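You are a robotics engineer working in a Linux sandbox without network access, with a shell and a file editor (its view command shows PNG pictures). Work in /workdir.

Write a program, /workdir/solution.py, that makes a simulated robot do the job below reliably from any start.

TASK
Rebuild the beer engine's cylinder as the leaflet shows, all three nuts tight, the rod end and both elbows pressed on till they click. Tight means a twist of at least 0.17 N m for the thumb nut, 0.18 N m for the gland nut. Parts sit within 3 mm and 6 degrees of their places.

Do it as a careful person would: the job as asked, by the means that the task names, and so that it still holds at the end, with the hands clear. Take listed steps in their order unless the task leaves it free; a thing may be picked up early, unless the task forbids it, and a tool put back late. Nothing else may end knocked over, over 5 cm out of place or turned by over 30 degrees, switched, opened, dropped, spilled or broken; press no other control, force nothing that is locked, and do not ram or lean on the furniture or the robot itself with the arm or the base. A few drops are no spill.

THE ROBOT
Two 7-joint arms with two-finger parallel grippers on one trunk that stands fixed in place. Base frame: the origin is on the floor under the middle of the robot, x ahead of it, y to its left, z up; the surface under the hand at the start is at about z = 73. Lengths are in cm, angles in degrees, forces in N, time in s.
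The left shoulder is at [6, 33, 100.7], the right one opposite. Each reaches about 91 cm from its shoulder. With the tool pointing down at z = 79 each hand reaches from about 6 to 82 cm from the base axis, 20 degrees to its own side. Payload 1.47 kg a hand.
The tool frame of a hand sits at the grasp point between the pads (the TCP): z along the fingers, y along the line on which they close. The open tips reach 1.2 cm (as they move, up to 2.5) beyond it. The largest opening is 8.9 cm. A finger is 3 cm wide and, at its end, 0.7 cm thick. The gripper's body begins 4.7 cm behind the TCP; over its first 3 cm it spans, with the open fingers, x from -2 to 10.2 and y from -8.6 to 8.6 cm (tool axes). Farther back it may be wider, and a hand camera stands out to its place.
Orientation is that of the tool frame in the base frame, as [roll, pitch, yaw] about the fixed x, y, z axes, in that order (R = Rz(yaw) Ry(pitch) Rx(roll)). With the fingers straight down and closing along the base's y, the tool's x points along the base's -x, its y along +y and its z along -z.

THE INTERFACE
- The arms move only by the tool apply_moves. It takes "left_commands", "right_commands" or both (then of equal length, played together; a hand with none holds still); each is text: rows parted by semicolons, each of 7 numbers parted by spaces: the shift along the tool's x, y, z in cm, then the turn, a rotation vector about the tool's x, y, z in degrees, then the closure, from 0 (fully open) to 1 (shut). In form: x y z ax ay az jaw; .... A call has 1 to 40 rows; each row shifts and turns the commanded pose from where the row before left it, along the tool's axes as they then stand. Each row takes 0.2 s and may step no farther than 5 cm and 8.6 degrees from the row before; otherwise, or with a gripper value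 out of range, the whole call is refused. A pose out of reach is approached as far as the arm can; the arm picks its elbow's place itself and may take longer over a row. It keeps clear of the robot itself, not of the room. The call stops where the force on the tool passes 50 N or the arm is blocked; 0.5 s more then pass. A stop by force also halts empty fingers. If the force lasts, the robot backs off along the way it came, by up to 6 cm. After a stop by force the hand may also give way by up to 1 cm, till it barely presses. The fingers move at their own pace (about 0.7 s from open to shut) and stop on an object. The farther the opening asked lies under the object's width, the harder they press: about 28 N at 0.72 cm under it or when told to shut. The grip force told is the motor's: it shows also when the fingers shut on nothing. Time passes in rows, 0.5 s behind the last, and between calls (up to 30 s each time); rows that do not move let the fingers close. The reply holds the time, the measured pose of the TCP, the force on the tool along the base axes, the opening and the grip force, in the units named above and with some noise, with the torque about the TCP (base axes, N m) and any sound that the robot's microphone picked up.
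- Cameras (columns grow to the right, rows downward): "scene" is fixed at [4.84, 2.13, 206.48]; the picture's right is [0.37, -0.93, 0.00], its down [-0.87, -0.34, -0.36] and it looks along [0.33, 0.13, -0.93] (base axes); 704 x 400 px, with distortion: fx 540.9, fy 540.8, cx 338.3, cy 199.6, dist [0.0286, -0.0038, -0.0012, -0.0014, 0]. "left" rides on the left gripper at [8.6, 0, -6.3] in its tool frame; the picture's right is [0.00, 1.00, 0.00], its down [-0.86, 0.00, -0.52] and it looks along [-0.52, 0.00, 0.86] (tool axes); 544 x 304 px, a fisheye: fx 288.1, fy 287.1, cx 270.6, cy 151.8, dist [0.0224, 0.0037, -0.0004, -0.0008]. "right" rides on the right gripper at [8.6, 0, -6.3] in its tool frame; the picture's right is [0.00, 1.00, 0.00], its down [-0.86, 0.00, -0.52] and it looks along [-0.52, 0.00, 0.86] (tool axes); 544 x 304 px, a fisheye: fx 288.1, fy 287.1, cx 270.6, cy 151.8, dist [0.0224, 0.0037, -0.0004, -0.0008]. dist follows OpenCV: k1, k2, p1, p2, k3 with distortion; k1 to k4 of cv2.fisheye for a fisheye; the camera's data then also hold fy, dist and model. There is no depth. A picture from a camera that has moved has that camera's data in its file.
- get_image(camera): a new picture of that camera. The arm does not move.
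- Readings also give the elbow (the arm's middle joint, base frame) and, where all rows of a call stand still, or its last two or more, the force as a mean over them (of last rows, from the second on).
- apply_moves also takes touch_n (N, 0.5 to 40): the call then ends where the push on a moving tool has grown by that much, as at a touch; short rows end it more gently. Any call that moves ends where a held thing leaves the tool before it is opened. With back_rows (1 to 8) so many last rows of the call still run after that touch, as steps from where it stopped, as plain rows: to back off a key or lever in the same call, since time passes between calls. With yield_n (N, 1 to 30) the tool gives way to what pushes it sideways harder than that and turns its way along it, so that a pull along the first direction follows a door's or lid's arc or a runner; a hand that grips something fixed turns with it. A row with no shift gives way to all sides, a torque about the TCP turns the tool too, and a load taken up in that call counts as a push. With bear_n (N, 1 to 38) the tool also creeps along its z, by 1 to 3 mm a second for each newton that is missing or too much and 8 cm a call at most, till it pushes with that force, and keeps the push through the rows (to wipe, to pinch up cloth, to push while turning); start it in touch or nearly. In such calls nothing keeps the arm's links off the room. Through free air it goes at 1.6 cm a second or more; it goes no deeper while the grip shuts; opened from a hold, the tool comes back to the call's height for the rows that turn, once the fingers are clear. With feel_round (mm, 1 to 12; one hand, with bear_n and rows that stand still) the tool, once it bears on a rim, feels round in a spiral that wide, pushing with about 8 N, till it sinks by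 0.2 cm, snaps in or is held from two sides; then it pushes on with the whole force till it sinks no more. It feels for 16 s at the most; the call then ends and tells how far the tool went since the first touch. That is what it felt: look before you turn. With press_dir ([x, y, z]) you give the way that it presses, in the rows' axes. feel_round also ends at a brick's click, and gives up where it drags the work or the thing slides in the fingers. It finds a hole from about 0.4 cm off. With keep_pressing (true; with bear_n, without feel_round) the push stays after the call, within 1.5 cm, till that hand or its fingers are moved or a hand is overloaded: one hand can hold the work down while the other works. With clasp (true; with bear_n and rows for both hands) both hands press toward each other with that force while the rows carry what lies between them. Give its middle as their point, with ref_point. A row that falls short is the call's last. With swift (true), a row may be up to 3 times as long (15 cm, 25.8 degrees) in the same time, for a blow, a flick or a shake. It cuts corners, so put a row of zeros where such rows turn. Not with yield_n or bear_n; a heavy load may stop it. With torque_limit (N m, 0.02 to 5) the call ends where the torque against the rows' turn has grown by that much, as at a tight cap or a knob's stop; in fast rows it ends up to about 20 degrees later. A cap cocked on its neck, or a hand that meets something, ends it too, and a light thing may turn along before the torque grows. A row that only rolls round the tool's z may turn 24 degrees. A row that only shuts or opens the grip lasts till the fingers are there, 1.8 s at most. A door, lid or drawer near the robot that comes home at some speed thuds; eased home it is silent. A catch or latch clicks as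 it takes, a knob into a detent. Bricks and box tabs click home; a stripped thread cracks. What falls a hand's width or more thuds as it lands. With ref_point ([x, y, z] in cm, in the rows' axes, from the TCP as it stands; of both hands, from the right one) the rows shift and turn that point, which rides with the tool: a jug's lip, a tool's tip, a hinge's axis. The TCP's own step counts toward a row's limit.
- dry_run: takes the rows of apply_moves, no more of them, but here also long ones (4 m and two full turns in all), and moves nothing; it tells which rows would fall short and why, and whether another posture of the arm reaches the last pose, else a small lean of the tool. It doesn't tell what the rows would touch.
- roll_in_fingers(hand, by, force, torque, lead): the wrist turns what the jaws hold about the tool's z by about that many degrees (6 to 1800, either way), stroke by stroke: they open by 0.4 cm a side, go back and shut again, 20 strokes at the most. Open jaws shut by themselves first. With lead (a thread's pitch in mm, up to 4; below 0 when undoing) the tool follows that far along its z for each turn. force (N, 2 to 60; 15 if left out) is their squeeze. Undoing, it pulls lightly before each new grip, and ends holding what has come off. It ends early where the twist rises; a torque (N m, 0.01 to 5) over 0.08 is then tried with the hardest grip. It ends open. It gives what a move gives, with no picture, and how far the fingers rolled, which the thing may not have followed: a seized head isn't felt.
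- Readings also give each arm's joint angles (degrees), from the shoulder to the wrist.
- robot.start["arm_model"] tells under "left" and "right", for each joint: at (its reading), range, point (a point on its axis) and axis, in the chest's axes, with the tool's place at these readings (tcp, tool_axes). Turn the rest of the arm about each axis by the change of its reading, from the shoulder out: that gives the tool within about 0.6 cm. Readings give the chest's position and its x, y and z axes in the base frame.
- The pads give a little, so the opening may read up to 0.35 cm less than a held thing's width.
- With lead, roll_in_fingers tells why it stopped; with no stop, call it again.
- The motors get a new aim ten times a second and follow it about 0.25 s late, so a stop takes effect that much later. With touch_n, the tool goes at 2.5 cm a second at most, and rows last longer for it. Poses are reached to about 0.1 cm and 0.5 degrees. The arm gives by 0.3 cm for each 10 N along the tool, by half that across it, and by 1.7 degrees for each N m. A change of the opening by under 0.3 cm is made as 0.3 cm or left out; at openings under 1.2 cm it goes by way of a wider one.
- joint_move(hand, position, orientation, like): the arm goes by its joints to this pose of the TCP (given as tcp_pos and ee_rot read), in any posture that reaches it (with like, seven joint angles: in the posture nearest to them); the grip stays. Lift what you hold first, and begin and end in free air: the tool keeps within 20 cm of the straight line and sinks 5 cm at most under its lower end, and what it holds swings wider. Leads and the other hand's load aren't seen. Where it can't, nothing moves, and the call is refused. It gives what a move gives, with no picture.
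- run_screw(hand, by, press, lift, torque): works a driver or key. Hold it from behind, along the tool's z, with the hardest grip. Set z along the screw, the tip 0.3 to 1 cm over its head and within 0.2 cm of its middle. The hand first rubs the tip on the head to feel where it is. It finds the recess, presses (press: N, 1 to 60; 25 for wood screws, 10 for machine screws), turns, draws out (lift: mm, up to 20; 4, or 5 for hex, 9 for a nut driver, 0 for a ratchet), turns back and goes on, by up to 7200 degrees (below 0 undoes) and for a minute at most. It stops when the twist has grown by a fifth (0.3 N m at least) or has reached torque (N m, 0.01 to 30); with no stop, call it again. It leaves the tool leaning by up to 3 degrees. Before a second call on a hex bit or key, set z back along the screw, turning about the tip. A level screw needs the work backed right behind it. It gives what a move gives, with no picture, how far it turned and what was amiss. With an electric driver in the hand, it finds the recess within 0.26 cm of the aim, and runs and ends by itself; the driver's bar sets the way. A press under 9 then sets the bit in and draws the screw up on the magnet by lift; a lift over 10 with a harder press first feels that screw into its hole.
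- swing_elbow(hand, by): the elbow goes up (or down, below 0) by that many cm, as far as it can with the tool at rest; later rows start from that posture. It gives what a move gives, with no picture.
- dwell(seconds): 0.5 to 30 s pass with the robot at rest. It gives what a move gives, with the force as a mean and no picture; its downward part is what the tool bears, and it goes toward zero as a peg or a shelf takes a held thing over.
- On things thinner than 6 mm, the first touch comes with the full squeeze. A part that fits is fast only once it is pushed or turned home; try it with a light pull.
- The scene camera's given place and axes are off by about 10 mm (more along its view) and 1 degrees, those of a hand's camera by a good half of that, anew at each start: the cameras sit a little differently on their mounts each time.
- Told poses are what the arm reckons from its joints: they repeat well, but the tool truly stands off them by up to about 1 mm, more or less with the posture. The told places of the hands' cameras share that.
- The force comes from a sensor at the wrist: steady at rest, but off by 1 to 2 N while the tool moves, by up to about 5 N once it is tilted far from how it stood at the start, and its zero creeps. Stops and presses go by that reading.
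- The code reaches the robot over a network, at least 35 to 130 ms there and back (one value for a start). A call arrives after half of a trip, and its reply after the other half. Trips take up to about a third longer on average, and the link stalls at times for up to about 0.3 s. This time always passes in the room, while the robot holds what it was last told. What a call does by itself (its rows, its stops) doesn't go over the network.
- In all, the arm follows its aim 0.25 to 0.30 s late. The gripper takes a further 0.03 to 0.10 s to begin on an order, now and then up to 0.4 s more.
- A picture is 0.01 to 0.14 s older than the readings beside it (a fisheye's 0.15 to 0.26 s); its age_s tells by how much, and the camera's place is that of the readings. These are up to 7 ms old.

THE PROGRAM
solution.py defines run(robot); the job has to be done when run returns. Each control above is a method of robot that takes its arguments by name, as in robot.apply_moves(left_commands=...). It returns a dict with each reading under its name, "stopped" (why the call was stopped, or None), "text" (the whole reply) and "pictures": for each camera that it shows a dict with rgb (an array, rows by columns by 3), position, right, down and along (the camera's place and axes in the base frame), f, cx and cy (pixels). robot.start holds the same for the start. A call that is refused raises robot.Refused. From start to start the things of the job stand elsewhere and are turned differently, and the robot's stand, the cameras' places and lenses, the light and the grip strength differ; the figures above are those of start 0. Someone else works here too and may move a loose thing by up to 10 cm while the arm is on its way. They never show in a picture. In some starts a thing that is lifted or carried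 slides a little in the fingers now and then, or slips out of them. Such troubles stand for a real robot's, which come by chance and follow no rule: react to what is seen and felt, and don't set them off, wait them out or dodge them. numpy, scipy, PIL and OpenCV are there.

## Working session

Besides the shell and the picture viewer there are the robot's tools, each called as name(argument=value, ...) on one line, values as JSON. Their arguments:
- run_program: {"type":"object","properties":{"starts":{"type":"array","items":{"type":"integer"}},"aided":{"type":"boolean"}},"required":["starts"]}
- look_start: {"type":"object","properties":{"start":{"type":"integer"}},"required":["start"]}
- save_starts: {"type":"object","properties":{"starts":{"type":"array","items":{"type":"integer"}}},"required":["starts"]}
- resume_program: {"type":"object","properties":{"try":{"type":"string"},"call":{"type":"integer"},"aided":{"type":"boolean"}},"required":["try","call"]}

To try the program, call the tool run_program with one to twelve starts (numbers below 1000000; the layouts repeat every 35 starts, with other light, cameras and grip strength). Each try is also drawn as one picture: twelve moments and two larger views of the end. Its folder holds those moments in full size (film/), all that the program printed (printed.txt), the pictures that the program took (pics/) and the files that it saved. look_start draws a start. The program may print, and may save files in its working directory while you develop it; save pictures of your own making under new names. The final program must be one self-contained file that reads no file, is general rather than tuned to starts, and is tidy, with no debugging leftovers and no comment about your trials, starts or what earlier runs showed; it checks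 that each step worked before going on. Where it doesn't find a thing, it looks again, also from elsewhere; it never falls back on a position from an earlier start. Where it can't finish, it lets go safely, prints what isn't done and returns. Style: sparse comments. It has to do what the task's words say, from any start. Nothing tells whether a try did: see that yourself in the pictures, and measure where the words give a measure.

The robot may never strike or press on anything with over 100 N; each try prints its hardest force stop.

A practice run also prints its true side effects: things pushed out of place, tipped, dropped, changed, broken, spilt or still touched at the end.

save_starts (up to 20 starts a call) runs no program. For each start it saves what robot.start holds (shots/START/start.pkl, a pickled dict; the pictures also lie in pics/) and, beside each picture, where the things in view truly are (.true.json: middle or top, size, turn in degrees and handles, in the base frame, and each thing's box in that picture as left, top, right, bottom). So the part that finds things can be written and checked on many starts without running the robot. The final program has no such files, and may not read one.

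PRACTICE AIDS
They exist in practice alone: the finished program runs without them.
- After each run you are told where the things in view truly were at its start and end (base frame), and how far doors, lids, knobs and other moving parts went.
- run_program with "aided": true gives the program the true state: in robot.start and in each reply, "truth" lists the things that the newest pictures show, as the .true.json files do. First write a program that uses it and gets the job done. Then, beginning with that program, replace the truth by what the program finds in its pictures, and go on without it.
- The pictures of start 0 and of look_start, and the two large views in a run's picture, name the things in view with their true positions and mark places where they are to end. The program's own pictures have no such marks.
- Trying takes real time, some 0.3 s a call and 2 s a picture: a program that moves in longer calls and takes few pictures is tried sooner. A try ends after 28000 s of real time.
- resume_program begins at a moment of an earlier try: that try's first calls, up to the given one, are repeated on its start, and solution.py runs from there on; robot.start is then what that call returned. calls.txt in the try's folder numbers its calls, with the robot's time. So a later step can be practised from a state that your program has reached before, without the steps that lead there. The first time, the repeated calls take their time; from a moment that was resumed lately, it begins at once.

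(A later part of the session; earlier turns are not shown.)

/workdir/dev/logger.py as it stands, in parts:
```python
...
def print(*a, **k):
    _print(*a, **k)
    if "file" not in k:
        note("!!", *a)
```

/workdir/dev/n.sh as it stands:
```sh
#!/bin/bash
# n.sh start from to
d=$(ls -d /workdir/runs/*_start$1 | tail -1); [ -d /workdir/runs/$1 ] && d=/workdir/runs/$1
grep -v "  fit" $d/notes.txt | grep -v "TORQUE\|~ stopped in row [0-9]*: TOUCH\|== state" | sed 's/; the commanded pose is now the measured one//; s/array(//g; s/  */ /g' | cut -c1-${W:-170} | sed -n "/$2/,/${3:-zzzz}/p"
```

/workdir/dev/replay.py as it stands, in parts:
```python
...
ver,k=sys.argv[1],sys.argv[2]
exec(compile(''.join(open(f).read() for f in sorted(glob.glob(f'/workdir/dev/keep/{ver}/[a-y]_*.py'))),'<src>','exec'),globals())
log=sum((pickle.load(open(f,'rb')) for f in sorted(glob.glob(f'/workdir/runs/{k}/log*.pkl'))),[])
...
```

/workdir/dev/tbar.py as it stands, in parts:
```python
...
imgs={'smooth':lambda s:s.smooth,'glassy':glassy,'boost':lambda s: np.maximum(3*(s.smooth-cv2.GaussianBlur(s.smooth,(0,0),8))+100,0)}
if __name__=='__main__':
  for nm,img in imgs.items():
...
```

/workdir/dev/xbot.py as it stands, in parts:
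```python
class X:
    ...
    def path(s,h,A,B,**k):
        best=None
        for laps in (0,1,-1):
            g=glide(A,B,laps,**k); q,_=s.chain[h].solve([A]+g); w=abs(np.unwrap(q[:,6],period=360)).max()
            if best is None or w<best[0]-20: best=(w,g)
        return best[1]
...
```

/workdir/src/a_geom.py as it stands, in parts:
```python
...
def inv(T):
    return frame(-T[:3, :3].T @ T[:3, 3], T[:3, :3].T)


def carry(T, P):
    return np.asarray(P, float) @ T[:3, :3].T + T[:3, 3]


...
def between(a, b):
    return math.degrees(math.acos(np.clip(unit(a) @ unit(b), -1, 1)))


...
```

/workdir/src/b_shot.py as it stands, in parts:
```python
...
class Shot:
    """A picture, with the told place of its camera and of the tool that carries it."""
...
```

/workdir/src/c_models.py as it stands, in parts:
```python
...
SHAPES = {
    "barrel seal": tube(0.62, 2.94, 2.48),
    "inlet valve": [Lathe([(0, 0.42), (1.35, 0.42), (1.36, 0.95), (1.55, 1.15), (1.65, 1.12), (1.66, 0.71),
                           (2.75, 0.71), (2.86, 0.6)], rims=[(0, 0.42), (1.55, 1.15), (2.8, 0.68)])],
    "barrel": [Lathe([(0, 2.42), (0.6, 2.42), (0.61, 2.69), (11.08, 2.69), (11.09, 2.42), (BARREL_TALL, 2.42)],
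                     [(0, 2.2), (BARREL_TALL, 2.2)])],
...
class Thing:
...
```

```bash
cd /workdir && cat src/i_plan.py | sed -n 1,60p; for s in rod_seal:gland gland_nut:inlet rod_end:zzz; do echo "== $s"; for d in runs/03[2-4]_start*; do k=$(basename $d); W=400 dev/n.sh $k "# ${s%:*}" "# ${s#*:}" | grep -m4 -E "hold|lower|press|feel " | sed -E 's/^\[[0-9]+\] //; s/ tilt.*//; s/(lower [^ ]*) .*/\1/; s/(press [A-Za-z]* [^ ]* [^ ]* [^ ]* [^ ]*).*/\1/; s/feel .*/feel/' | tr '\n' '|' | sed "s/^/${k#0} /;s/_start/:/"; echo; done | grep . ; done; cat /tmp/replay.out
```

```text
# ---------------------------------------------------------------- choosing hand, grip and way

BARRED = -99.0
DROPS = {"thumb nut": (0, 0.6), "gland nut": (0, 0.6), "rod seal": (0.6, 1.3), "inlet valve": (0.3,)}


def alike(poses, T):
    return (abs(poses - T)[..., :3, :] @ (1, 1, 1, 0.15)).sum(-1) < 1.2


class Planner(Cell):
    def rate(self, hand, ways, opening, balls):
        """Scores ways (lists of tool poses) by the arm's ease and by the room round the hand."""
        ways = np.array(ways)
        scores = np.full(len(ways), BARRED)
        tips = ways[..., 2, 3] + ways[..., 2, 2] * tip_reach(opening)
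        lowest = (tips - 1.5 * abs(ways[..., 2, 0]) - opening / 2 * abs(ways[..., 2, 1])).min(1)
        near = balls[(np.linalg.norm(balls[:, :2] - ways[0, 0, :2, 3], axis=1) < 28) | (balls[:, 2] > BENCH + 8)]
        near = np.vstack([near, hand.other.column()])
        fair = (lowest > BENCH - 0.1) & (ways[:, 0, 2, 2] < 0.1)
        for T in hand.missed:
            fair &= ~alike(ways, T).any(1)
        tried = np.flatnonzero(fair)
        tried = tried[hand.clearance(ways[tried, 0], opening, near) > 0.08]
        if not len(tried):
            return scores
        q, short = hand.chain.solve(ways[tried].reshape(-1, 4, 4))
        eases = hand.chain.ease(q, short).reshape(len(tried), -1).min(1)
        for i, ease, postures in zip(tried, eases, q.reshape(len(tried), -1, 7)):
            if ease > 0 and np.ptp(postures[:, 6]) < 200:
                room = hand.clearance(ways[i], opening, near, postures).min()
                if room > 0.08:
                    scores[i] = min(ease, 1) + 1.2 * min(room, 0.8) + 0.1 * min(room, 2) - abs(postures[0, 6]) / 1000
        return scores - 2 * hand.glare

    def approaches(self, hand, part, tools, opening):
        """Scores tool poses at a part; one that has been tried in vain counts for less."""
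        ways = [[T, T @ shift(z=-2), T @ shift(z=-4.5), T @ shift(z=-HOVER), above(T, 3)] for T in tools]
        scores = self.rate(hand, ways, opening, self.balls([part]))
        return scores - 0.6 * sum(alike(np.array(tools), T) for T in part.tries)

    def takes(self, hand, part, grip, poses):
        """For each pose of the part, the score of taking it with this grip and the tool's best pose."""
        tools = np.array([part.variants(pose) for pose in poses]) @ grip.pose
        scores = self.approaches(hand, part, tools.reshape(-1, 4, 4), grip.gap).reshape(len(poses), -1)
        return scores.max(1), tools[np.arange(len(poses)), scores.argmax(1)]

    def seats(self, hand, part, grip, seat):
        """The score of seating the part with this grip, and the best of the seat's poses."""
        if not seat.allows(grip):
            return BARRED, None
        options = [(T, worth) for pose, worth in zip(seat.poses, seat.worth) if worth > BARRED / 2
                   for T in part.variants(pose)]
        heights = np.linspace(seat.release, seat.rise + 1, 2 + int((seat.rise - seat.release) / 2.5))
        ways = []
        for T, _ in options:
            T = hand.base @ T
            way = [above(T @ spin(z=roll) @ grip.pose, seat.release) for roll in seat.rolls]
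== rod_seal:gland
32:21 hold err [ 0.03 -0.07 0.08]|lower 4.74|press True 4.64:4 4.51:7 4.30:11 3.83:11|
32:22 hold err [ 0.01 -0.02 0.03]|lower 4.84|press True 4.64:3 4.37:6 3.89:7 3.31:7|
32:26 hold err [0.05 0.03 0.02]|lower 4.84|press True 4.83:4 4.83:9 4.14:7 4.10:12|
32:31 hold err [0.09 0.01 0.02]|lower 4.83|press True 4.60:6 4.45:8 4.41:12 3.93:13|
32:70 hold err [ 0.01 -0.02 0.05]|lower 4.80|press True 4.59:3 4.37:6 3.90:7 3.42:7|
32:8 hold err [ 0.11 -0.02 -0.06]|lower 4.74|press True 4.64:4 4.47:7 4.13:9 3.58:8|
33:10 hold err [0.04 0.02 0.02]|lower 4.78|press True 4.79:5 4.59:8 4.40:11 4.35:17|
33:14 hold err [ 0.08 -0.15 0.03]|lower 4.76|press True 4.69:4 4.68:10 3.95:6 3.76:11|
33:15 hold err [-0. 0.02 -0.01]|lower 4.74|press True 4.69:3 4.65:8 4.47:13 4.34:16|
33:2 hold err [0.03 0.04 0.1 ]|lower 4.70|press True 4.70:4 4.51:7 4.30:13 4.20:17|
33:22 hold err [ 0.08 -0.07 0.02]|lower 4.80|press True 4.78:5 4.77:12 4.11:10 4.09:16|
33:24 hold err [0.09 0.05 0.08]|lower 4.75|press True 4.64:3 4.46:7 4.38:13 3.86:11|
33:3 hold err [ 0.06 0.04 -0.05]|lower 4.79|press True 4.67:3 4.44:6 3.98:6 3.49:6|
33:30 hold err [-0.03 0.12 0.05]|lower 4.87|press True 0.32:4 0.13:6 0.05:9 -0.11:10|lower 3.83|
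33:4 hold err [ 0.16 -0.06 -0.04]|lower 4.72|press True 4.59:3 4.36:6 4.23:10 3.81:10|
33:6 hold err [0.02 0.05 0.03]|lower 4.83|press True 4.78:5 4.63:8 4.44:12 4.36:16|
33:9 hold err [ 0.01 -0.05 -0.03]|lower 4.82|press True 4.81:5 4.80:10 3.87:6 3.52:7|
34:11 hold err [ 0.13 -0.04 0.12]|lower 4.74|press False 4.71:4 4.70:9 4.61:13 4.33:15|lower 4.43|
34:13 hold err [0.09 0.04 0.04]|lower 4.77|press True 4.60:3 4.35:6 4.00:7 3.54:8|
34:14 hold err [ 0.09 -0.06 0.03]|lower 4.77|press True 4.75:4 4.40:6 4.28:10 3.74:10|
34:16 hold err [ 0.09 -0.09 0.03]|lower 4.82|press True 4.61:3 4.42:6 4.15:8 3.70:8|
34:17 hold err [ 0.07 -0.02 0.04]|lower 4.83|press True 4.79:4 4.65:10 4.46:13 4.30:16|
34:18 hold err [ 0.09 -0.06 -0.05]|lower 4.87|press True 0.32:3 0.13:4 0.12:7 -0.07:9|lower 3.89|
34:19 hold err [-0.03 0.05 -0.03]|lower 4.84|press True 4.84:4 4.66:9 4.45:12 4.18:14|
34:21 hold err [ 0.02 -0.02 0.03]|lower 4.83|press True 4.70:3 4.55:7 4.31:11 3.87:12|
34:22 hold err [ 0.09 -0.03 -0.13]|lower 4.89|press True 0.08:-0 0.08:4 0.06:7 -0.25:7|lower 3.89|
34:5 hold err [ 0.05 -0.01 0.01]|lower 4.87|press True 0.27:3 0.11:4 0.07:7 -0.08:8|lower 3.74|
34:6 hold err [ 0.07 -0.01 -0.01]|lower 4.83|press True 4.78:5 4.63:9 4.43:12 4.40:18|
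34:7 hold err [ 0.09 -0.1 0.05]|lower 4.82|press True 4.79:4 4.76:9 4.11:8 3.76:10|
== gland_nut:inlet
32:21 hold err [-0.01 -0.02 -0.02]|lower 0.72|press True 0.70:6 0.02:4 0.02:9 0.02:13|
32:22 hold err [-0.01 -0.05 -0.06]|lower 0.69|press True 0.16:-1 0.16:4 0.16:7 0.16:11|
32:26 hold err [-0.18 -0.15 -0.3 ]|hold err [-0.23 -0.08 -0.36]|lower 0.61|press True 0.39:3 0.30:6 0.29:10 0.27:13|
32:31 hold err [-0.09 0.17 -0.26]|lower 0.26|press True 0.27:3 0.18:6 0.18:10 0.18:13|
32:70 hold err [ 0.05 -0.01 -0.01]|lower 0.60|press True 0.28:1 0.02:3 0.01:7 -0.00:12|
32:8 hold err [-0.05 0.08 -0.16]|lower 2.79|press True 2.33:0 1.80:-0 1.33:-0 0.82:-0|
33:10 hold err [-0.04 0.06 -0.11]|lower 0.30|press True 0.16:3 0.15:6 0.15:10 0.15:13|
33:14 hold err [-0.1 -0.09 -0.12]|lower 0.71|press True 0.27:0 0.11:2 0.11:6 0.10:10|
33:15 hold err [-0.06 0.09 -0.11]|lower 0.10|press True 0.09:5 0.09:9 0.08:12 0.08:17|
33:2 hold err [-0.02 0.08 -0.11]|lower 0.17|press True 0.17:6 0.17:9 0.17:14 0.16:16|
33:22 hold err [-0.11 -0.02 -0.1 ]|lower 0.04|press True 0.04:5 0.02:8 0.01:11 -0.01:14|
33:24 hold err [-0.05 0.15 -0.09]|lower 0.69|press True 0.27:0 0.09:4 0.09:7 0.09:11|
33:3 hold err [ 0.18 -0.08 -0.05]|lower 0.46|hold err [-0.03 -0.04 -0.07]|lower 0.11|
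33:30 hold err [-0.06 0.04 -0.05]|lower 0.11|press True 0.11:5 0.10:10 0.10:13 0.07:16|
33:4 hold err [-0. -0. -0.05]|lower 0.06|press True 0.06:4 0.06:6 0.06:9 0.05:13|
33:6 hold err [-0.09 0.03 -0.18]|lower 0.67|press True 0.21:-0 0.19:4 0.13:6 0.13:10|
33:9 hold err [0.08 0.01 0.02]|lower 0.40|press True 0.07:0 -0.11:3 -0.11:7 -0.12:10|
34:11 hold err [-0.07 0.01 -0.09]|lower 4.06|feel|lower 3.78|
34:13 hold err [-0.01 0.01 -0.06]|lower 0.45|press True 0.02:-1 0.02:5 0.02:9 0.02:13|
34:14 hold err [-0.17 -0.08 -0.05]|lower 0.10|press True 0.11:1 0.11:6 0.10:10 0.09:13|
34:16 hold err [-0.12 0. -0.2 ]|lower 0.64|press True 0.30:-0 0.15:3 0.15:6 0.15:10|
34:17 hold err [-0.08 -0.02 -0.08]|lower 3.20|press True 2.66:-0 2.23:-0 1.68:0 1.18:0|press False 0.50:7 0.49:8 0.49:3 0.49:3|
34:18 hold err [-0.09 -0.06 -0.18]|lower 2.29|press True 1.82:-0 1.27:0 0.80:-0 0.38:-0|
34:19 hold err [-0.11 -0.01 -0.15]|lower 0.78|press True 0.15:-1 0.14:2 0.14:7 0.14:10|
34:21 hold err [-0.08 -0.07 -0.05]|lower 0.03|press True 0.03:5 0.03:8 0.03:13 0.02:16|
34:22 hold err [-0.05 -0.03 -0.12]|lower 0.74|press True 0.29:0 0.12:2 0.12:6 0.12:10|
34:5 hold err [-0.11 0.11 -0.15]|lower 0.24|press True 0.23:4 0.15:6 0.13:9 0.09:13|
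34:6 hold err [-0.09 0.13 -0.13]|lower 0.77|press True 0.67:6 -0.01:4 -0.01:8 -0.01:12|
34:7 hold err [-0.22 -0.05 -0.08]|hold err [-0.18 -0.03 -0.16]|lower 3.34|press True 3.08:1 2.42:-1 1.95:-0 1.44:-0|
== rod_end:zzz
32:22 hold err [-0.07 -0.03 0.01]|lower 0.74|press True 0.58:5 0.43:11 -0.06:11 -0.05:3|
32:26 hold err [ 0.02 -0.05 0.15]|lower 0.48|press True 0.38:5 0.27:8 0.22:11 -0.16:9|
32:31 hold err [-0.06 -0.02 0.21]|lower 0.53|press True 0.41:5 0.31:9 0.21:12 0.16:14|
32:70 hold err [-0.02 -0.05 0.03]|lower 0.01|hold err [-0.06 0.06 -0.06]|hold err [-0.05 -0.02 -0.07]|
32:8 hold err [-0.1 0.03 0.01]|lower 0.93|press True 0.76:4 0.53:8 0.46:11 0.40:16|
33:10 hold err [-0.06 0.04 -0.01]|lower 0.91|press True 0.82:5 0.60:8 0.48:14 0.40:18|
33:22 hold err [-0.07 -0. 0.03]|lower 0.77|press True 0.63:6 0.41:12 -0.00:12 -0.00:3|
33:24 hold err [ 0.01 0.05 -0.01]|lower 0.95|press True 0.30:4 0.07:6 -0.05:7 -0.10:10|lower 0.43|
33:3 hold err [ 0.03 0.01 -0.06]|lower 0.81|press True 0.65:6 0.54:13 0.13:15 0.15:4|
33:30 hold err [ 0.04 -0.03 -0.09]|lower 0.92|press True 0.91:5 0.70:9 0.61:14 0.53:18|
33:4 hold err [ 0.03 0.04 -0.23]|hold err [ 0.08 0.07 -0.22]|lower 1.18|press True 0.27:4 0.10:5 0.05:8 -0.02:11|
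33:9 hold err [ 0.15 0.04 -0.01]|lower -0.01|hold err [ 0.01 -0.01 0.14]|lower 0.64|
34:11 hold err [-0.32 0.11 -0.06]|lower 1.16|press True 0.49:6 0.47:12 0.48:16 -0.41:10|lower -0.34|
34:13 hold err [0.03 0.04 0.25]|lower 0.47|press True 0.43:5 0.25:8 0.21:11 0.12:13|
34:14 hold err [-0.03 0.05 -0.04]|lower 0.76|press True 0.68:6 0.50:9 0.41:14 0.32:18|
34:16 hold err [0.05 0.02 0.31]|lower 0.49|press True 0.45:5 0.28:8 0.23:11 0.16:13|
34:17 hold err [ 0.06 0.09 -0.03]|lower 0.88|press True 0.83:5 0.59:9 0.44:15 0.11:16|press True 0.42:5 0.42:10 0.39:15 -0.01:14|
34:18 hold err [ 0.17 0.01 -0.16]|hold err [ 0.09 0.01 -0.19]|lower 1.23|press True 0.49:6 0.13:8 0.07:11 -0.02:14|
34:19 hold err [ 0.04 -0.05 0.21]|lower 0.55|press True 0.43:4 0.28:9 0.22:12 -0.21:10|
34:21 hold err [ 0.05 -0.04 -0.01]|hold err [ 0.03 -0.05 0.08]|lower 0.93|press True 0.75:4 0.49:7 0.45:12 0.15:14|
34:22 hold err [-0.04 0.04 0.04]|lower 0.78|press True 0.59:6 0.44:10 -0.03:10 -0.02:3|
34:5 hold err [ 0.05 -0.05 0.18]|lower 0.72|press True 0.54:5 0.36:8 0.31:12 0.25:14|
34:6 hold err [ 0.04 -0.11 -0.02]|lower 0.80|press True 0.75:6 0.56:9 0.46:13 0.34:17|
34:7 hold err [ 0.08 -0.02 0.09]|lower 0.73|press True 0.65:6 0.44:10 0.35:14 -0.15:13|ls: cannot access '/workdir/runs/*_start032_start10': No such file or directory
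ls: cannot access '/workdir/runs/*_start032_start14': No such file or directory
ls: cannot access '/workdir/runs/*_start032_start15': No such file or directory
ls: cannot access '/workdir/runs/*_start032_start21': No such file or directory
ls: cannot access '/workdir/runs/*_start032_start22': No such file or directory
ls: cannot access '/workdir/runs/*_start032_start26': No such file or directory
ls: cannot access '/workdir/runs/*_start032_start31': No such file or directory
ls: cannot access '/workdir/runs/*_start032_start4': No such file or directory
ls: cannot access '/workdir/runs/*_start032_start6': No such file or directory
ls: cannot access '/workdir/runs/*_start032_start70': No such file or directory
ls: cannot access '/workdir/runs/*_start032_start8': No such file or directory
ls: cannot access '/workdir/runs/*_start032_start9': No such file or directory
ls: cannot access '/workdir/runs/*_start033_start10': No such file or directory
ls: cannot access '/workdir/runs/*_start033_start14': No such file or directory
ls: cannot access '/workdir/runs/*_start033_start15': No such file or directory
ls: cannot access '/workdir/runs/*_start033_start2': No such file or directory
ls: cannot access '/workdir/runs/*_start033_start21': No such file or directory
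ls: cannot access '/workdir/runs/*_start033_start22': No such file or directory
ls: cannot access '/workdir/runs/*_start033_start24': No such file or directory
ls: cannot access '/workdir/runs/*_start033_start3': No such file or directory
ls: cannot access '/workdir/runs/*_start033_start30': No such file or directory
ls: cannot access '/workdir/runs/*_start033_start4': No such file or directory
ls: cannot access '/workdir/runs/*_start033_start6': No such file or directory
ls: cannot access '/workdir/runs/*_start033_start9': No such file or directory
ls: cannot access '/workdir/runs/*_start034_start11': No such file or directory
ls: cannot access '/workdir/runs/*_start034_start13': No such file or directory
ls: cannot access '/workdir/runs/*_start034_start14': No such file or directory
ls: cannot access '/workdir/runs/*_start034_start16': No such file or directory
ls: cannot access '/workdir/runs/*_start034_start17': No such file or directory
ls: cannot access '/workdir/runs/*_start034_start18': No such file or directory
ls: cannot access '/workdir/runs/*_start034_start19': No such file or directory
ls: cannot access '/workdir/runs/*_start034_start21': No such file or directory
ls: cannot access '/workdir/runs/*_start034_start22': No such file or directory
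ls: cannot access '/workdir/runs/*_start034_start5': No such file or directory
ls: cannot access '/workdir/runs/*_start034_start6': No such file or directory
ls: cannot access '/workdir/runs/*_start034_start7': No such file or directory
ls: cannot access '/workdir/runs/*_start032_start10': No such file or directory
ls: cannot access '/workdir/runs/*_start032_start14': No such file or directory
ls: cannot access '/workdir/runs/*_start032_start15': No such file or directory
ls: cannot access '/workdir/runs/*_start032_start21': No such file or directory
ls: cannot access '/workdir/runs/*_start032_start22': No such file or directory
ls: cannot access '/workdir/runs/*_start032_start26': No such file or directory
ls: cannot access '/workdir/runs/*_start032_start31': No such file or directory
ls: cannot access '/workdir/runs/*_start032_start4': No such file or directory
ls: cannot access '/workdir/runs/*_start032_start6': No such file or directory
ls: cannot access '/workdir/runs/*_start032_start70': No such file or directory
ls: cannot access '/workdir/runs/*_start032_start8': No such file or directory
ls: cannot access '/workdir/runs/*_start032_start9': No such file or directory
ls: cannot access '/workdir/runs/*_start033_start10': No such file or directory
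ls: cannot access '/workdir/runs/*_start033_start14': No such file or directory
ls: cannot access '/workdir/runs/*_start033_start15': No such file or directory
ls: cannot access '/workdir/runs/*_start033_start2': No such file or directory
ls: cannot access '/workdir/runs/*_start033_start21': No such file or directory
ls: cannot access '/workdir/runs/*_start033_start22': No such file or directory
ls: cannot access '/workdir/runs/*_start033_start24': No such file or directory
ls: cannot access '/workdir/runs/*_start033_start3': No such file or directory
ls: cannot access '/workdir/runs/*_start033_start30': No such file or directory
ls: cannot access '/workdir/runs/*_start033_start4': No such file or directory
ls: cannot access '/workdir/runs/*_start033_start6': No such file or directory
ls: cannot access '/workdir/runs/*_start033_start9': No such file or directory
ls: cannot access '/workdir/runs/*_start034_start11': No such file or directory
ls: cannot access '/workdir/runs/*_start034_start13': No such file or directory
ls: cannot access '/workdir/runs/*_start034_start14': No such file or directory
ls: cannot access '/workdir/runs/*_start034_start16': No such file or directory
ls: cannot access '/workdir/runs/*_start034_start17': No such file or directory
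ls: cannot access '/workdir/runs/*_start034_start18': No such file or directory
ls: cannot access '/workdir/runs/*_start034_start19': No such file or directory
ls: cannot access '/workdir/runs/*_start034_start21': No such file or directory
ls: cannot access '/workdir/runs/*_start034_start22': No such file or directory
ls: cannot access '/workdir/runs/*_start034_start5': No such file or directory
ls: cannot access '/workdir/runs/*_start034_start6': No such file or directory
ls: cannot access '/workdir/runs/*_start034_start7': No such file or directory
ls: cannot access '/workdir/runs/*_start032_start10': No such file or directory
ls: cannot access '/workdir/runs/*_start032_start14': No such file or directory
ls: cannot access '/workdir/runs/*_start032_start15': No such file or directory
ls: cannot access '/workdir/runs/*_start032_start21': No such file or directory
ls: cannot access '/workdir/runs/*_start032_start22': No such file or directory
ls: cannot access '/workdir/runs/*_start032_start26': No such file or directory
ls: cannot access '/workdir/runs/*_start032_start31': No such file or directory
ls: cannot access '/workdir/runs/*_start032_start4': No such file or directory
ls: cannot access '/workdir/runs/*_start032_start6': No such file or directory
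ls: cannot access '/workdir/runs/*_start032_start70': No such file or directory
ls: cannot access '/workdir/runs/*_start032_start8': No such file or directory
ls: cannot access '/workdir/runs/*_start032_start9': No such file or directory
ls: cannot access '/workdir/runs/*_start033_start10': No such file or directory
ls: cannot access '/workdir/runs/*_start033_start14': No such file or directory
ls: cannot access '/workdir/runs/*_start033_start15': No such file or directory
ls: cannot access '/workdir/runs/*_start033_start2': No such file or directory
ls: cannot access '/workdir/runs/*_start033_start21': No such file or directory
ls: cannot access '/workdir/runs/*_start033_start22': No such file or directory
ls: cannot access '/workdir/runs/*_start033_start24': No such file or directory
ls: cannot access '/workdir/runs/*_start033_start3': No such file or directory
ls: cannot access '/workdir/runs/*_start033_start30': No such file or directory
ls: cannot access '/workdir/runs/*_start033_start4': No such file or directory
ls: cannot access '/workdir/runs/*_start033_start6': No such file or directory
ls: cannot access '/workdir/runs/*_start033_start9': No such file or directory
ls: cannot access '/workdir/runs/*_start034_start11': No such file or directory
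ls: cannot access '/workdir/runs/*_start034_start13': No such file or directory
ls: cannot access '/workdir/runs/*_start034_start14': No such file or directory
ls: cannot access '/workdir/runs/*_start034_start16': No such file or directory
ls: cannot access '/workdir/runs/*_start034_start17': No such file or directory
ls: cannot access '/workdir/runs/*_start034_start18': No such file or directory
ls: cannot access '/workdir/runs/*_start034_start19': No such file or directory
ls: cannot access '/workdir/runs/*_start034_start21': No such file or directory
ls: cannot access '/workdir/runs/*_start034_start22': No such file or directory
ls: cannot access '/workdir/runs/*_start034_start5': No such file or directory
ls: cannot access '/workdir/runs/*_start034_start6': No such file or directory
ls: cannot access '/workdir/runs/*_start034_start7': No such file or directory
```

```bash
cd /workdir && sed -i 's#\*_start$1 |#*_start$1 2>/dev/null |#' dev/n.sh; cat src/h_grips.py; sleep 400; cat /tmp/replay.out
```

```text
# ---------------------------------------------------------------- ways to hold the parts

class Grip:
    """The tool's pose in a part's frame: the pads close on point, with pad = (x, distance from the tips) on it."""

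    def __init__(self, width, point, yaw=0.0, pitch=0.0, pad=(0.0, 0.0), cost=0.0, play=1.1):
        R = (tool_pose((0, 0, 0), yaw) @ spin(y=pitch))[:3, :3]
        self.pose = frame(point - R @ (pad[0], 0, tip_reach(width) - pad[1]), R)
        self.width, self.gap, self.slack = width, width + play, max(width + 0.6, 1.25)
        self.pitch, self.cost, self.grounded = pitch, cost, False

    def low(self, pose):
        """The height of the fingers' lowest corner when the part has this pose."""
        T = pose @ self.pose
        return carry(T, (0, 0, tip_reach(self.width)))[2] - 1.5 * abs(T[2, 0])


def tip_grip(width, low, pitch, yaw=0.0, cost=0.0):
    """A grip of something low, with the fingers' lowest corner at that height."""
    corner = -np.clip(pitch / 15, -1, 1) * (0.9 if abs(pitch) < 55 else 0.6)
    point = (low + (1.5 - abs(corner)) * math.sin(math.radians(abs(pitch)))) * UP
    return Grip(width, point, yaw, pitch, (corner, 0), cost + abs(pitch) / 45 + 0.15 * (pitch < 0))


def wall_grip(side, pitch):
    """A pinch of a barrel seal's wall, one finger inside it; pitched, only the pads' corners reach down."""
    if pitch == 0:
        return Grip(0.95, np.array([0, 2.46 * side, 0.15]))
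    return Grip(0.56, np.array([0, 2.66 * side, 0.12]), 0, pitch, (-1.45, 0), pitch / 45, 1.2)


def lying_grips(part, pose, cramped=False):
    """Grips across and along a part that rests in this pose; cramped adds narrow, shallow and off-centre ones."""
    balls, found, pose = skin(part.solids, 0.15), [], part.variants(pose)[0]
    lying = abs(pose[2, 2]) < 0.6
    for yaw in (0, 180, 90, 270) if lying or not part.round else (0,):
        level = spin(z=-yaw - heading(pose[:3, 2 * lying])) @ frame(R=pose[:3, :3])
        P, r = carry(level, balls[:, :3]), balls[:, 3]
        sides = [side * P[:, 1] + r for side in (1, -1)]
        faces = [P[reach > reach.max() - 0.06] for reach in sides]
        touch = np.mean([face.mean(0) for face in faces], 0)
        long = max(min(np.ptp(face[:, 0]) for face in faces) / 2 - 0.45, 0)
        width, ground = sides[0].max() + sides[1].max(), max((P[:, 2] - r).min(), touch[2] - 1.1)
        slides = (0.9 + long) * np.array([0, 0.5, -0.5, 1, -1])
        ways = [(0.12, 0, 1.1)] + [(lift, slide, 0.55) for lift in (0.12, 0.4, 0.64) for slide in slides if cramped]
        for pitch, (lift, slide, play) in product(LEANS, ways) if width < 7 else ():
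            slope, sense, height = math.tan(math.radians(abs(pitch))), np.sign(pitch), touch[2] - ground - lift
            aside = min(1.5, height * (1 / slope - slope) / 2)
            if slide:
                aside = np.clip(aside + slide, 0.3 - height * slope - long, min(2.6, (height - 0.25) / slope) + long)
            corner = np.array([touch[0] + sense * aside, (sides[0].max() - sides[1].max()) / 2, ground + lift])
            cost = abs(pitch) / 90 + 0.5 * (yaw % 180 > 0) + 1.5 * (lift - 0.12) + abs(slide) / (2 + 2 * long) + 1.1 - play
            grip = Grip(width, corner, 0, pitch, (-1.5 * sense, 0), cost, play)
            bite = min(np.minimum(1.5 - abs(Q[:, 0]), tip_reach(width) - Q[:, 2]).max()
                       for Q in (carry(inv(grip.pose), face) for face in faces))
            grip.pose, grip.cost = inv(level) @ grip.pose, cost + 3 * max(0.4 - bite, 0)
            grip.pitch = between(grip.pose[:3, 2], -UP)
            own = part.balls(inv(grip.pose))
            if bite > 0.2 and height > 0.1 and (body_depth(own[:, :3], width) - own[:, 3]).min() > 0.1:
                found.append(grip)
    return found


def elbow_grips():
    """Lying, an elbow is held between spout and back, clear of its stem; standing, by the sides of its body."""
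    found = []
    for side in (1, -1):
        up = turn((0, 0, 80 * side))[:, 0]
        for pitch in (55, 62, 70, 78, -25, -32, -40, -48):
            corner = 0.755 * side * np.cross(UP, up) - 0.7 * up + (0.72 + 3 * math.sin(math.radians(abs(pitch)))) * UP
            found.append(Grip(3.29, corner, heading(up) + 180 * (pitch < 0), pitch, (1.5 * np.sign(pitch), 0),
                              0.3 * (pitch < 0) + max(pitch - 62, 0) / 30))
            found[-1].grounded = True
        for pitch in (63, 70):
            found.append(tip_grip(3.29, 1.25, pitch, 101 * side, 1.0))
            found[-1].pose[:3, 3] += turn((0, 0, 11 * side)) @ (-0.755, 0, 0)
    standing = (0, 10, -10, 20, -20, 30, -30, -34, -38, -42, 40, 50, 60, 66, 72)
    return found + [tip_grip(1.78, 1.3, pitch, yaw) for yaw in (0, 180) for pitch in standing]


def limb_grips(part):
    """Pinches of a lying elbow's collar, stem or spout, with the pads' corners."""
    body, spout = part.solids
    found, own = [], skin(part.solids, 0.15)
    for limb, z in ((body, 1.65), (body, 1.3), (body, 0.65), (body, 0.3), (spout, 1.4), (spout, 1.8)):
        pose, width = part.pose @ limb.at, 2 * np.interp(z, *limb.outline.T)
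        for yaw, roll, pitch in product((0, 180), (0, 20, -20), (20, -20, 32, -32, 45, -41, 60)) if abs(pose[2, 2]) < 0.7 else ():
            level = spin(x=roll) @ spin(z=-yaw - heading(pose[:3, 2])) @ frame(R=part.pose[:3, :3])
            corner = carry(level @ limb.at, z * UP) - 0.33 * UP
            grip = Grip(width, corner, 0, pitch, (-1.5 * np.sign(pitch), 0), 1 + abs(roll) / 60, 0.7)
            grip.pose = inv(level) @ grip.pose
            grip.pitch = between(grip.pose[:3, 2], -UP)
            if (finger_depth(carry(inv(grip.pose), own[:, :3]), width) - own[:, 3]).min() > -0.03:
                found.append(grip)
    return found


def rod_end_grips(part):
    lying = [grip for grip in lying_grips(part, rests(part)[0]) if grip.width < 2 and grip.pitch < 90]
    for grip in lying:
        grip.cost = abs(grip.pitch - 50) / 60
    return lying + [tip_grip(1.88, 0.25, pitch) for pitch in PITCHES]


PITCHES = (0, 10, -10, 20, -20, 30, 40, 50)
LEANS = (1, 12, -12, 25, -25, 35, -35, -41, 45, 50, 55, 63)
WAISTS = {"inlet valve": (1.42, 1.8), "piston flap": (3.38, 0.12), "thumb nut": (2.43, 0.6),
          "rod seal": (1.76, 0.4), "gland nut": (3.36, 0.8)}
SQUEEZES = {"piston flap": 0.4, "rod seal": 0.45}


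def grips(part):
    name = part.name
    if name in WAISTS:
        return [tip_grip(*WAISTS[name], pitch) for pitch in PITCHES]
    if name == "barrel seal":
        return [wall_grip(side, pitch) for side in (1, -1) for pitch in (0, 30, 40, 50, 58)]
    if name == "barrel":
        return [Grip(5.38, 9.7 * UP, 0, p, (0, 1.3), abs(p) / 60, 1.6) for p in PITCHES + (-30, -40)]
    if name == "piston":
        return [Grip(1.0, z * UP, 0, p, (0, 2), abs(p) / 60 + (z - 16.8) / 2, 2.5)
                for z in (16.8, 19) for p in PITCHES + (-30, -40, 65)]
    if name == "top end":
        return [tip_grip(2.56, 2.6 - min(abs(pitch), 20) / 40, pitch, yaw, 0.4 * abs(math.sin(math.radians(yaw))))
                for yaw in range(0, 360, 30) for pitch in (0, 15, 30, 45)]
    return rod_end_grips(part) if name == "rod end" else elbow_grips()


class Seat:
    """Where a part goes, in the bottom end's frame.

    catches: heights above the seat at which the part meets an edge that it has to pass.
    release, rise: the heights above the seat at which it is let go and from which it is lowered.
    host: the thing that takes it, if not the bottom end. force: how hard it may be pushed past the last edge.
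    aside: how far the topmost edge stands off the seat's axis. rolls: the turns that the part has to make there.
    """

    def __init__(self, poses, catches=(), release=0.0, rise=None, host=None, force=0, aside=None, rolls=(0,), allows=None):
        self.poses, self.catches, self.release, self.host, self.force = poses, catches, release, host, force
        self.aside, self.rolls, self.allows = aside, rolls, allows or (lambda grip: True)
        self.worth = np.zeros(len(poses))
        self.rise = rise or max([release, *catches]) + 0.7
        self.inside = release + 0.3 if release > 5 else max(min(catches, default=9) - 0.25, min(release + 0.2, 0.4))


class Move:
    """A hand, a grip, the tool's pose for taking a part, and the part's pose on its seat."""

    def __init__(self, score, hand, grip, take, seat, end):
        self.score, self.hand, self.grip, self.take, self.seat, self.end = score, hand, grip, take, seat, end
034_start13 20 822 826
034_start14 21 820 824
rod_seal: the rod seal does not sit right
rod_seal: the rod seal does not sit right
rod_seal: the rod seal does not sit right
rod_seal: the rod seal does not sit right
rod_end: the rod end is not on its seat
rod_end: the rod end does not sit right
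rod_end: the rod end is not on its seat
rod_end: no grip for the rod end
034_start11 24 1398 1400
upper_seal: the barrel seal does not sit right
034_start16 20 803 805
```

```bash
cd /workdir && sleep 570; cat /tmp/replay.out | grep ^034
```

```text
034_start13 20 822 826
034_start14 21 820 824
034_start11 24 1398 1400
034_start16 20 803 805
034_start17 26 935 937
034_start18 30 972 976
034_start19 21 790 794
034_start21 24 858 862
034_start5 23 869 871
034_start22 23 1211 1215
```

```bash
cd /workdir && sleep 200; grep -c ^034 /tmp/replay.out; ls dev/keep; cat > dev/thold.py <<'EOF'
import sys; sys.path.insert(0,'/workdir/dev')
from dv import *
def load():
    D=[]
    for f in sorted(glob.glob('/tmp/hold_0*.pkl')):
        for d in pickle.load(open(f,'rb')):
            s=Shot.__new__(Shot); s.__dict__.update(d['shot']); s.smooth=cv2.GaussianBlur(s.rgb.astype(np.float32),(0,0),0.6); d['shot']=s
            if d['true']: D.append(d)
    return D
TH={n:Thing(n) for n in SHAPES}
def err(d,g): return carry(inv(d['shot'].tool),d['true']['centre'])-carry(g,TH[d['name']].middle)
if __name__=='__main__':
    D=load()
    for n in sys.argv[1:]:
        print(n)
        for d in D:
            if d['name']!=n or d['looks']: continue
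            T,t,g=d['closed']; sl=carry(inv(d['shot'].tool),d['true']['centre'])-carry(inv(T),t['centre'])
            print(d['k'][2:].replace('_start',':'),d['call'],d['hand'][0],'p%.0f'%d['pitch'],'slid',sl[::2].round(2),'before',err(d,d['before'])[::2].round(2),'after',err(d,d['after']).round(2),'turn %.1f'%between(d['before'][:3,2],d['after'][:3,2]),'t',d['true']['tilt'])
EOF
python3 dev/thold.py "rod end" "rod seal" "gland nut" "inlet valve"
```

```text
12
fix.pkl
sv_35.pkl
sv_36.pkl
sv_37.pkl
sv_38.pkl
sv_39.pkl
sv_40.pkl
sv_41.pkl
sv_42.pkl
sv_43.pkl
sv_44.pkl
sv_45.pkl
sv_46.pkl
sv_47.pkl
v27
v29
v30
v31
v32
v33
v34
rod end
4:11 903 r p52 slid [0.05 0.04] before [ 0.04 -0.  ] after [ 0.25 -0.06 -0.22] turn 1.8 t 0
4:11 993 l p10 slid [-0.06 -0.05] before [-1.33  1.38] after [-1.66  0.05  1.38] turn 20.3 t 107
4:11 1385 l p52 slid [ 0.04 -0.03] before [ 0.01 -0.1 ] after [ 0.03 -0.05 -0.08] turn 0.1 t 1
4:13 807 r p62 slid [-0.1  -0.04] before [ 0.13 -0.22] after [ 0.22 -0.05 -0.12] turn 1.0 t 1
4:14 805 r p52 slid [0.07 0.03] before [ 0.07 -0.  ] after [ 0.06  0.03 -0.02] turn 0.1 t 1
4:16 785 r p56 slid [ 0.14 -0.01] before [ 0.27 -0.15] after [ 0.28  0.03 -0.14] turn 0.1 t 1
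4:17 898 l p85 slid [-0.02 -0.07] before [ 0.05 -0.08] after [ 0.04  0.06 -0.09] turn 0.1 t 0
4:18 954 l p52 slid [-0.01 -0.03] before [-0.01 -0.06] after [ 0.02 -0.03  0.23] turn 6.1 t 1
4:19 778 r p62 slid [0.02 0.01] before [ 0.16 -0.11] after [ 0.21  0.01 -0.04] turn 0.1 t 0
4:21 842 r p52 slid [-0.2  -0.03] before [-0.15 -0.02] after [-0.03  0.01  0.06] turn 7.9 t 1
4:22 1198 l p52 slid [-0.07  0.  ] before [-0.04 -0.  ] after [-0.04  0.05 -0.  ] turn 0.0 t 1
4:5 850 l p56 slid [-0.01  0.05] before [ 0.13 -0.1 ] after [ 0.19 -0.02 -0.04] turn 0.0 t 1
4:6 891 r p52 slid [-0.03  0.13] before [-0.04  0.09] after [-0.04 -0.07  0.09] turn 0.0 t 1
4:7 774 l p52 slid [-0.09  0.06] before [-0.12 -0.01] after [-0.11  0.05  0.01] turn 0.0 t 1
rod seal
4:11 521 l p10 slid [ 0.04 -0.06] before [ 0.05 -0.06] after [ 0.15 -0.03 -0.1 ] turn 0.0 t 0
4:13 560 l p10 slid [ 0.03 -0.05] before [ 0.06 -0.04] after [ 0.06 -0.08 -0.03] turn 0.0 t 0
4:14 562 l p10 slid [ 0.05 -0.02] before [ 0.12 -0.01] after [ 0.12  0.01 -0.01] turn 0.0 t 1
4:16 555 l p0 slid [0.07 0.04] before [0.13 0.04] after [ 0.12  0.03 -0.03] turn 1.2 t 0
4:17 572 l p0 slid [ 0.01 -0.04] before [ 0.07 -0.04] after [ 0.07 -0.   -0.04] turn 0.0 t 0
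4:18 584 r p0 slid [0.02 0.05] before [0.01 0.05] after [0.02 0.1  0.05] turn 0.1 t 0
4:19 518 l p0 slid [0.02 0.03] before [-0.04  0.03] after [-0.05 -0.04  0.03] turn 0.0 t 0
4:21 580 l p0 slid [-0.05 -0.03] before [ 0.03 -0.03] after [ 0.03  0.01 -0.03] turn 0.0 t 0
4:22 882 l p0 slid [0.   0.03] before [0.06 0.03] after [ 0.1  -0.02  0.13] turn 3.6 t 0
4:5 575 l p10 slid [0.02 0.  ] before [0.05 0.01] after [ 0.05 -0.01  0.  ] turn 0.0 t 1
4:6 624 l p10 slid [0.03 0.02] before [0.07 0.02] after [0.07 0.01 0.02] turn 0.0 t 0
4:7 515 l p0 slid [ 0.05 -0.06] before [ 0.1  -0.06] after [ 0.11  0.07 -0.05] turn 0.0 t 0
gland nut
4:11 675 l p0 slid [-0.02 -0.03] before [-0.05  0.11] after [-0.07  0.01  0.09] turn 0.0 t 3
4:13 595 l p0 slid [-0.01 -0.01] before [-0.03  0.05] after [-0.01 -0.    0.06] turn 0.1 t 2
4:14 602 l p0 slid [-0.02 -0.07] before [ 0.02 -0.01] after [-0.11  0.16  0.05] turn 0.9 t 3
4:16 594 l p0 slid [0.07 0.01] before [0.08 0.08] after [-0.11  0.06  0.2 ] turn 0.8 t 3
4:17 619 l p0 slid [ 0.06 -0.06] before [ 0.1  -0.01] after [-0.08  0.04  0.08] turn 4.2 t 2
4:18 640 l p0 slid [ 0.01 -0.03] before [ 0.18 -0.04] after [-0.05  0.1   0.18] turn 2.8 t 0
4:19 560 r p0 slid [ 0.07 -0.01] before [-0.1   0.15] after [-0.1  -0.05  0.14] turn 0.0 t 4
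4:21 622 l p0 slid [-0.05 -0.01] before [-0.03  0.05] after [-0.04  0.1   0.05] turn 0.1 t 3
4:22 933 r p0 slid [-0.05  0.02] before [-0.06  0.12] after [-0.06 -0.01  0.12] turn 0.1 t 3
4:5 624 l p10 slid [ 0.02 -0.03] before [ 0.03 -0.03] after [-0.17 -0.04  0.12] turn 2.4 t 0
4:6 670 l p0 slid [-0.07  0.  ] before [-0.14  0.12] after [-0.14 -0.07  0.13] turn 0.0 t 4
4:7 554 l p0 slid [-0.01 -0.07] before [-0.03 -0.02] after [-0.2   0.11  0.08] turn 5.3 t 2
inlet valve
4:11 60 l p0 slid [-0.02  0.06] before [-0.04 -0.01] after [ 0.08 -0.08 -0.01] turn 2.5 t 1
4:13 87 l p0 slid [-0.03  0.09] before [-0.05  0.02] after [-0.04 -0.03  0.03] turn 0.0 t 0
4:14 98 l p0 slid [0.01 0.11] before [0.02 0.04] after [ 0.12  0.05 -0.01] turn 1.7 t 1
4:16 60 l p0 slid [0.07 0.02] before [ 0.1  -0.05] after [ 0.19 -0.03 -0.04] turn 3.0 t 2
4:17 56 l p0 slid [-0.02  0.05] before [-0.04 -0.02] after [ 0.09 -0.06 -0.04] turn 1.7 t 0
4:18 60 l p0 slid [-0.04  0.08] before [0.07 0.01] after [0.07 0.   0.01] turn 0.0 t 1
4:19 60 l p0 slid [0.03 0.29] before [0.11 0.02] after [ 0.12 -0.11 -0.06] turn 1.2 t 0
4:19 76 l p0 slid [-0.1   0.08] before [-0.16  0.01] after [-0.05  0.08 -0.03] turn 1.6 t 0
4:21 108 l p0 slid [0.01 0.02] before [ 0.05 -0.05] after [ 0.17  0.01 -0.15] turn 2.0 t 0
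4:22 370 l p0 slid [-0.08  0.03] before [ 0.01 -0.04] after [-0.01  0.03 -0.06] turn 0.0 t 2
4:5 62 l p0 slid [ 0.05 -0.04] before [ 0.05 -0.11] after [ 0.19  0.01 -0.17] turn 2.0 t 2
4:6 124 l p47 slid [ 0.05 -0.04] before [0.07 0.05] after [-0.03  0.   -0.  ] turn 4.3 t 1
4:6 142 l p0 slid [-0.06  0.04] before [-0.15  0.01] after [ 0.05 -0.01 -0.04] turn 2.9 t 1
4:7 60 l p0 slid [0.01 0.03] before [ 0.02 -0.04] after [ 0.18 -0.   -0.1 ] turn 2.4 t 1
```

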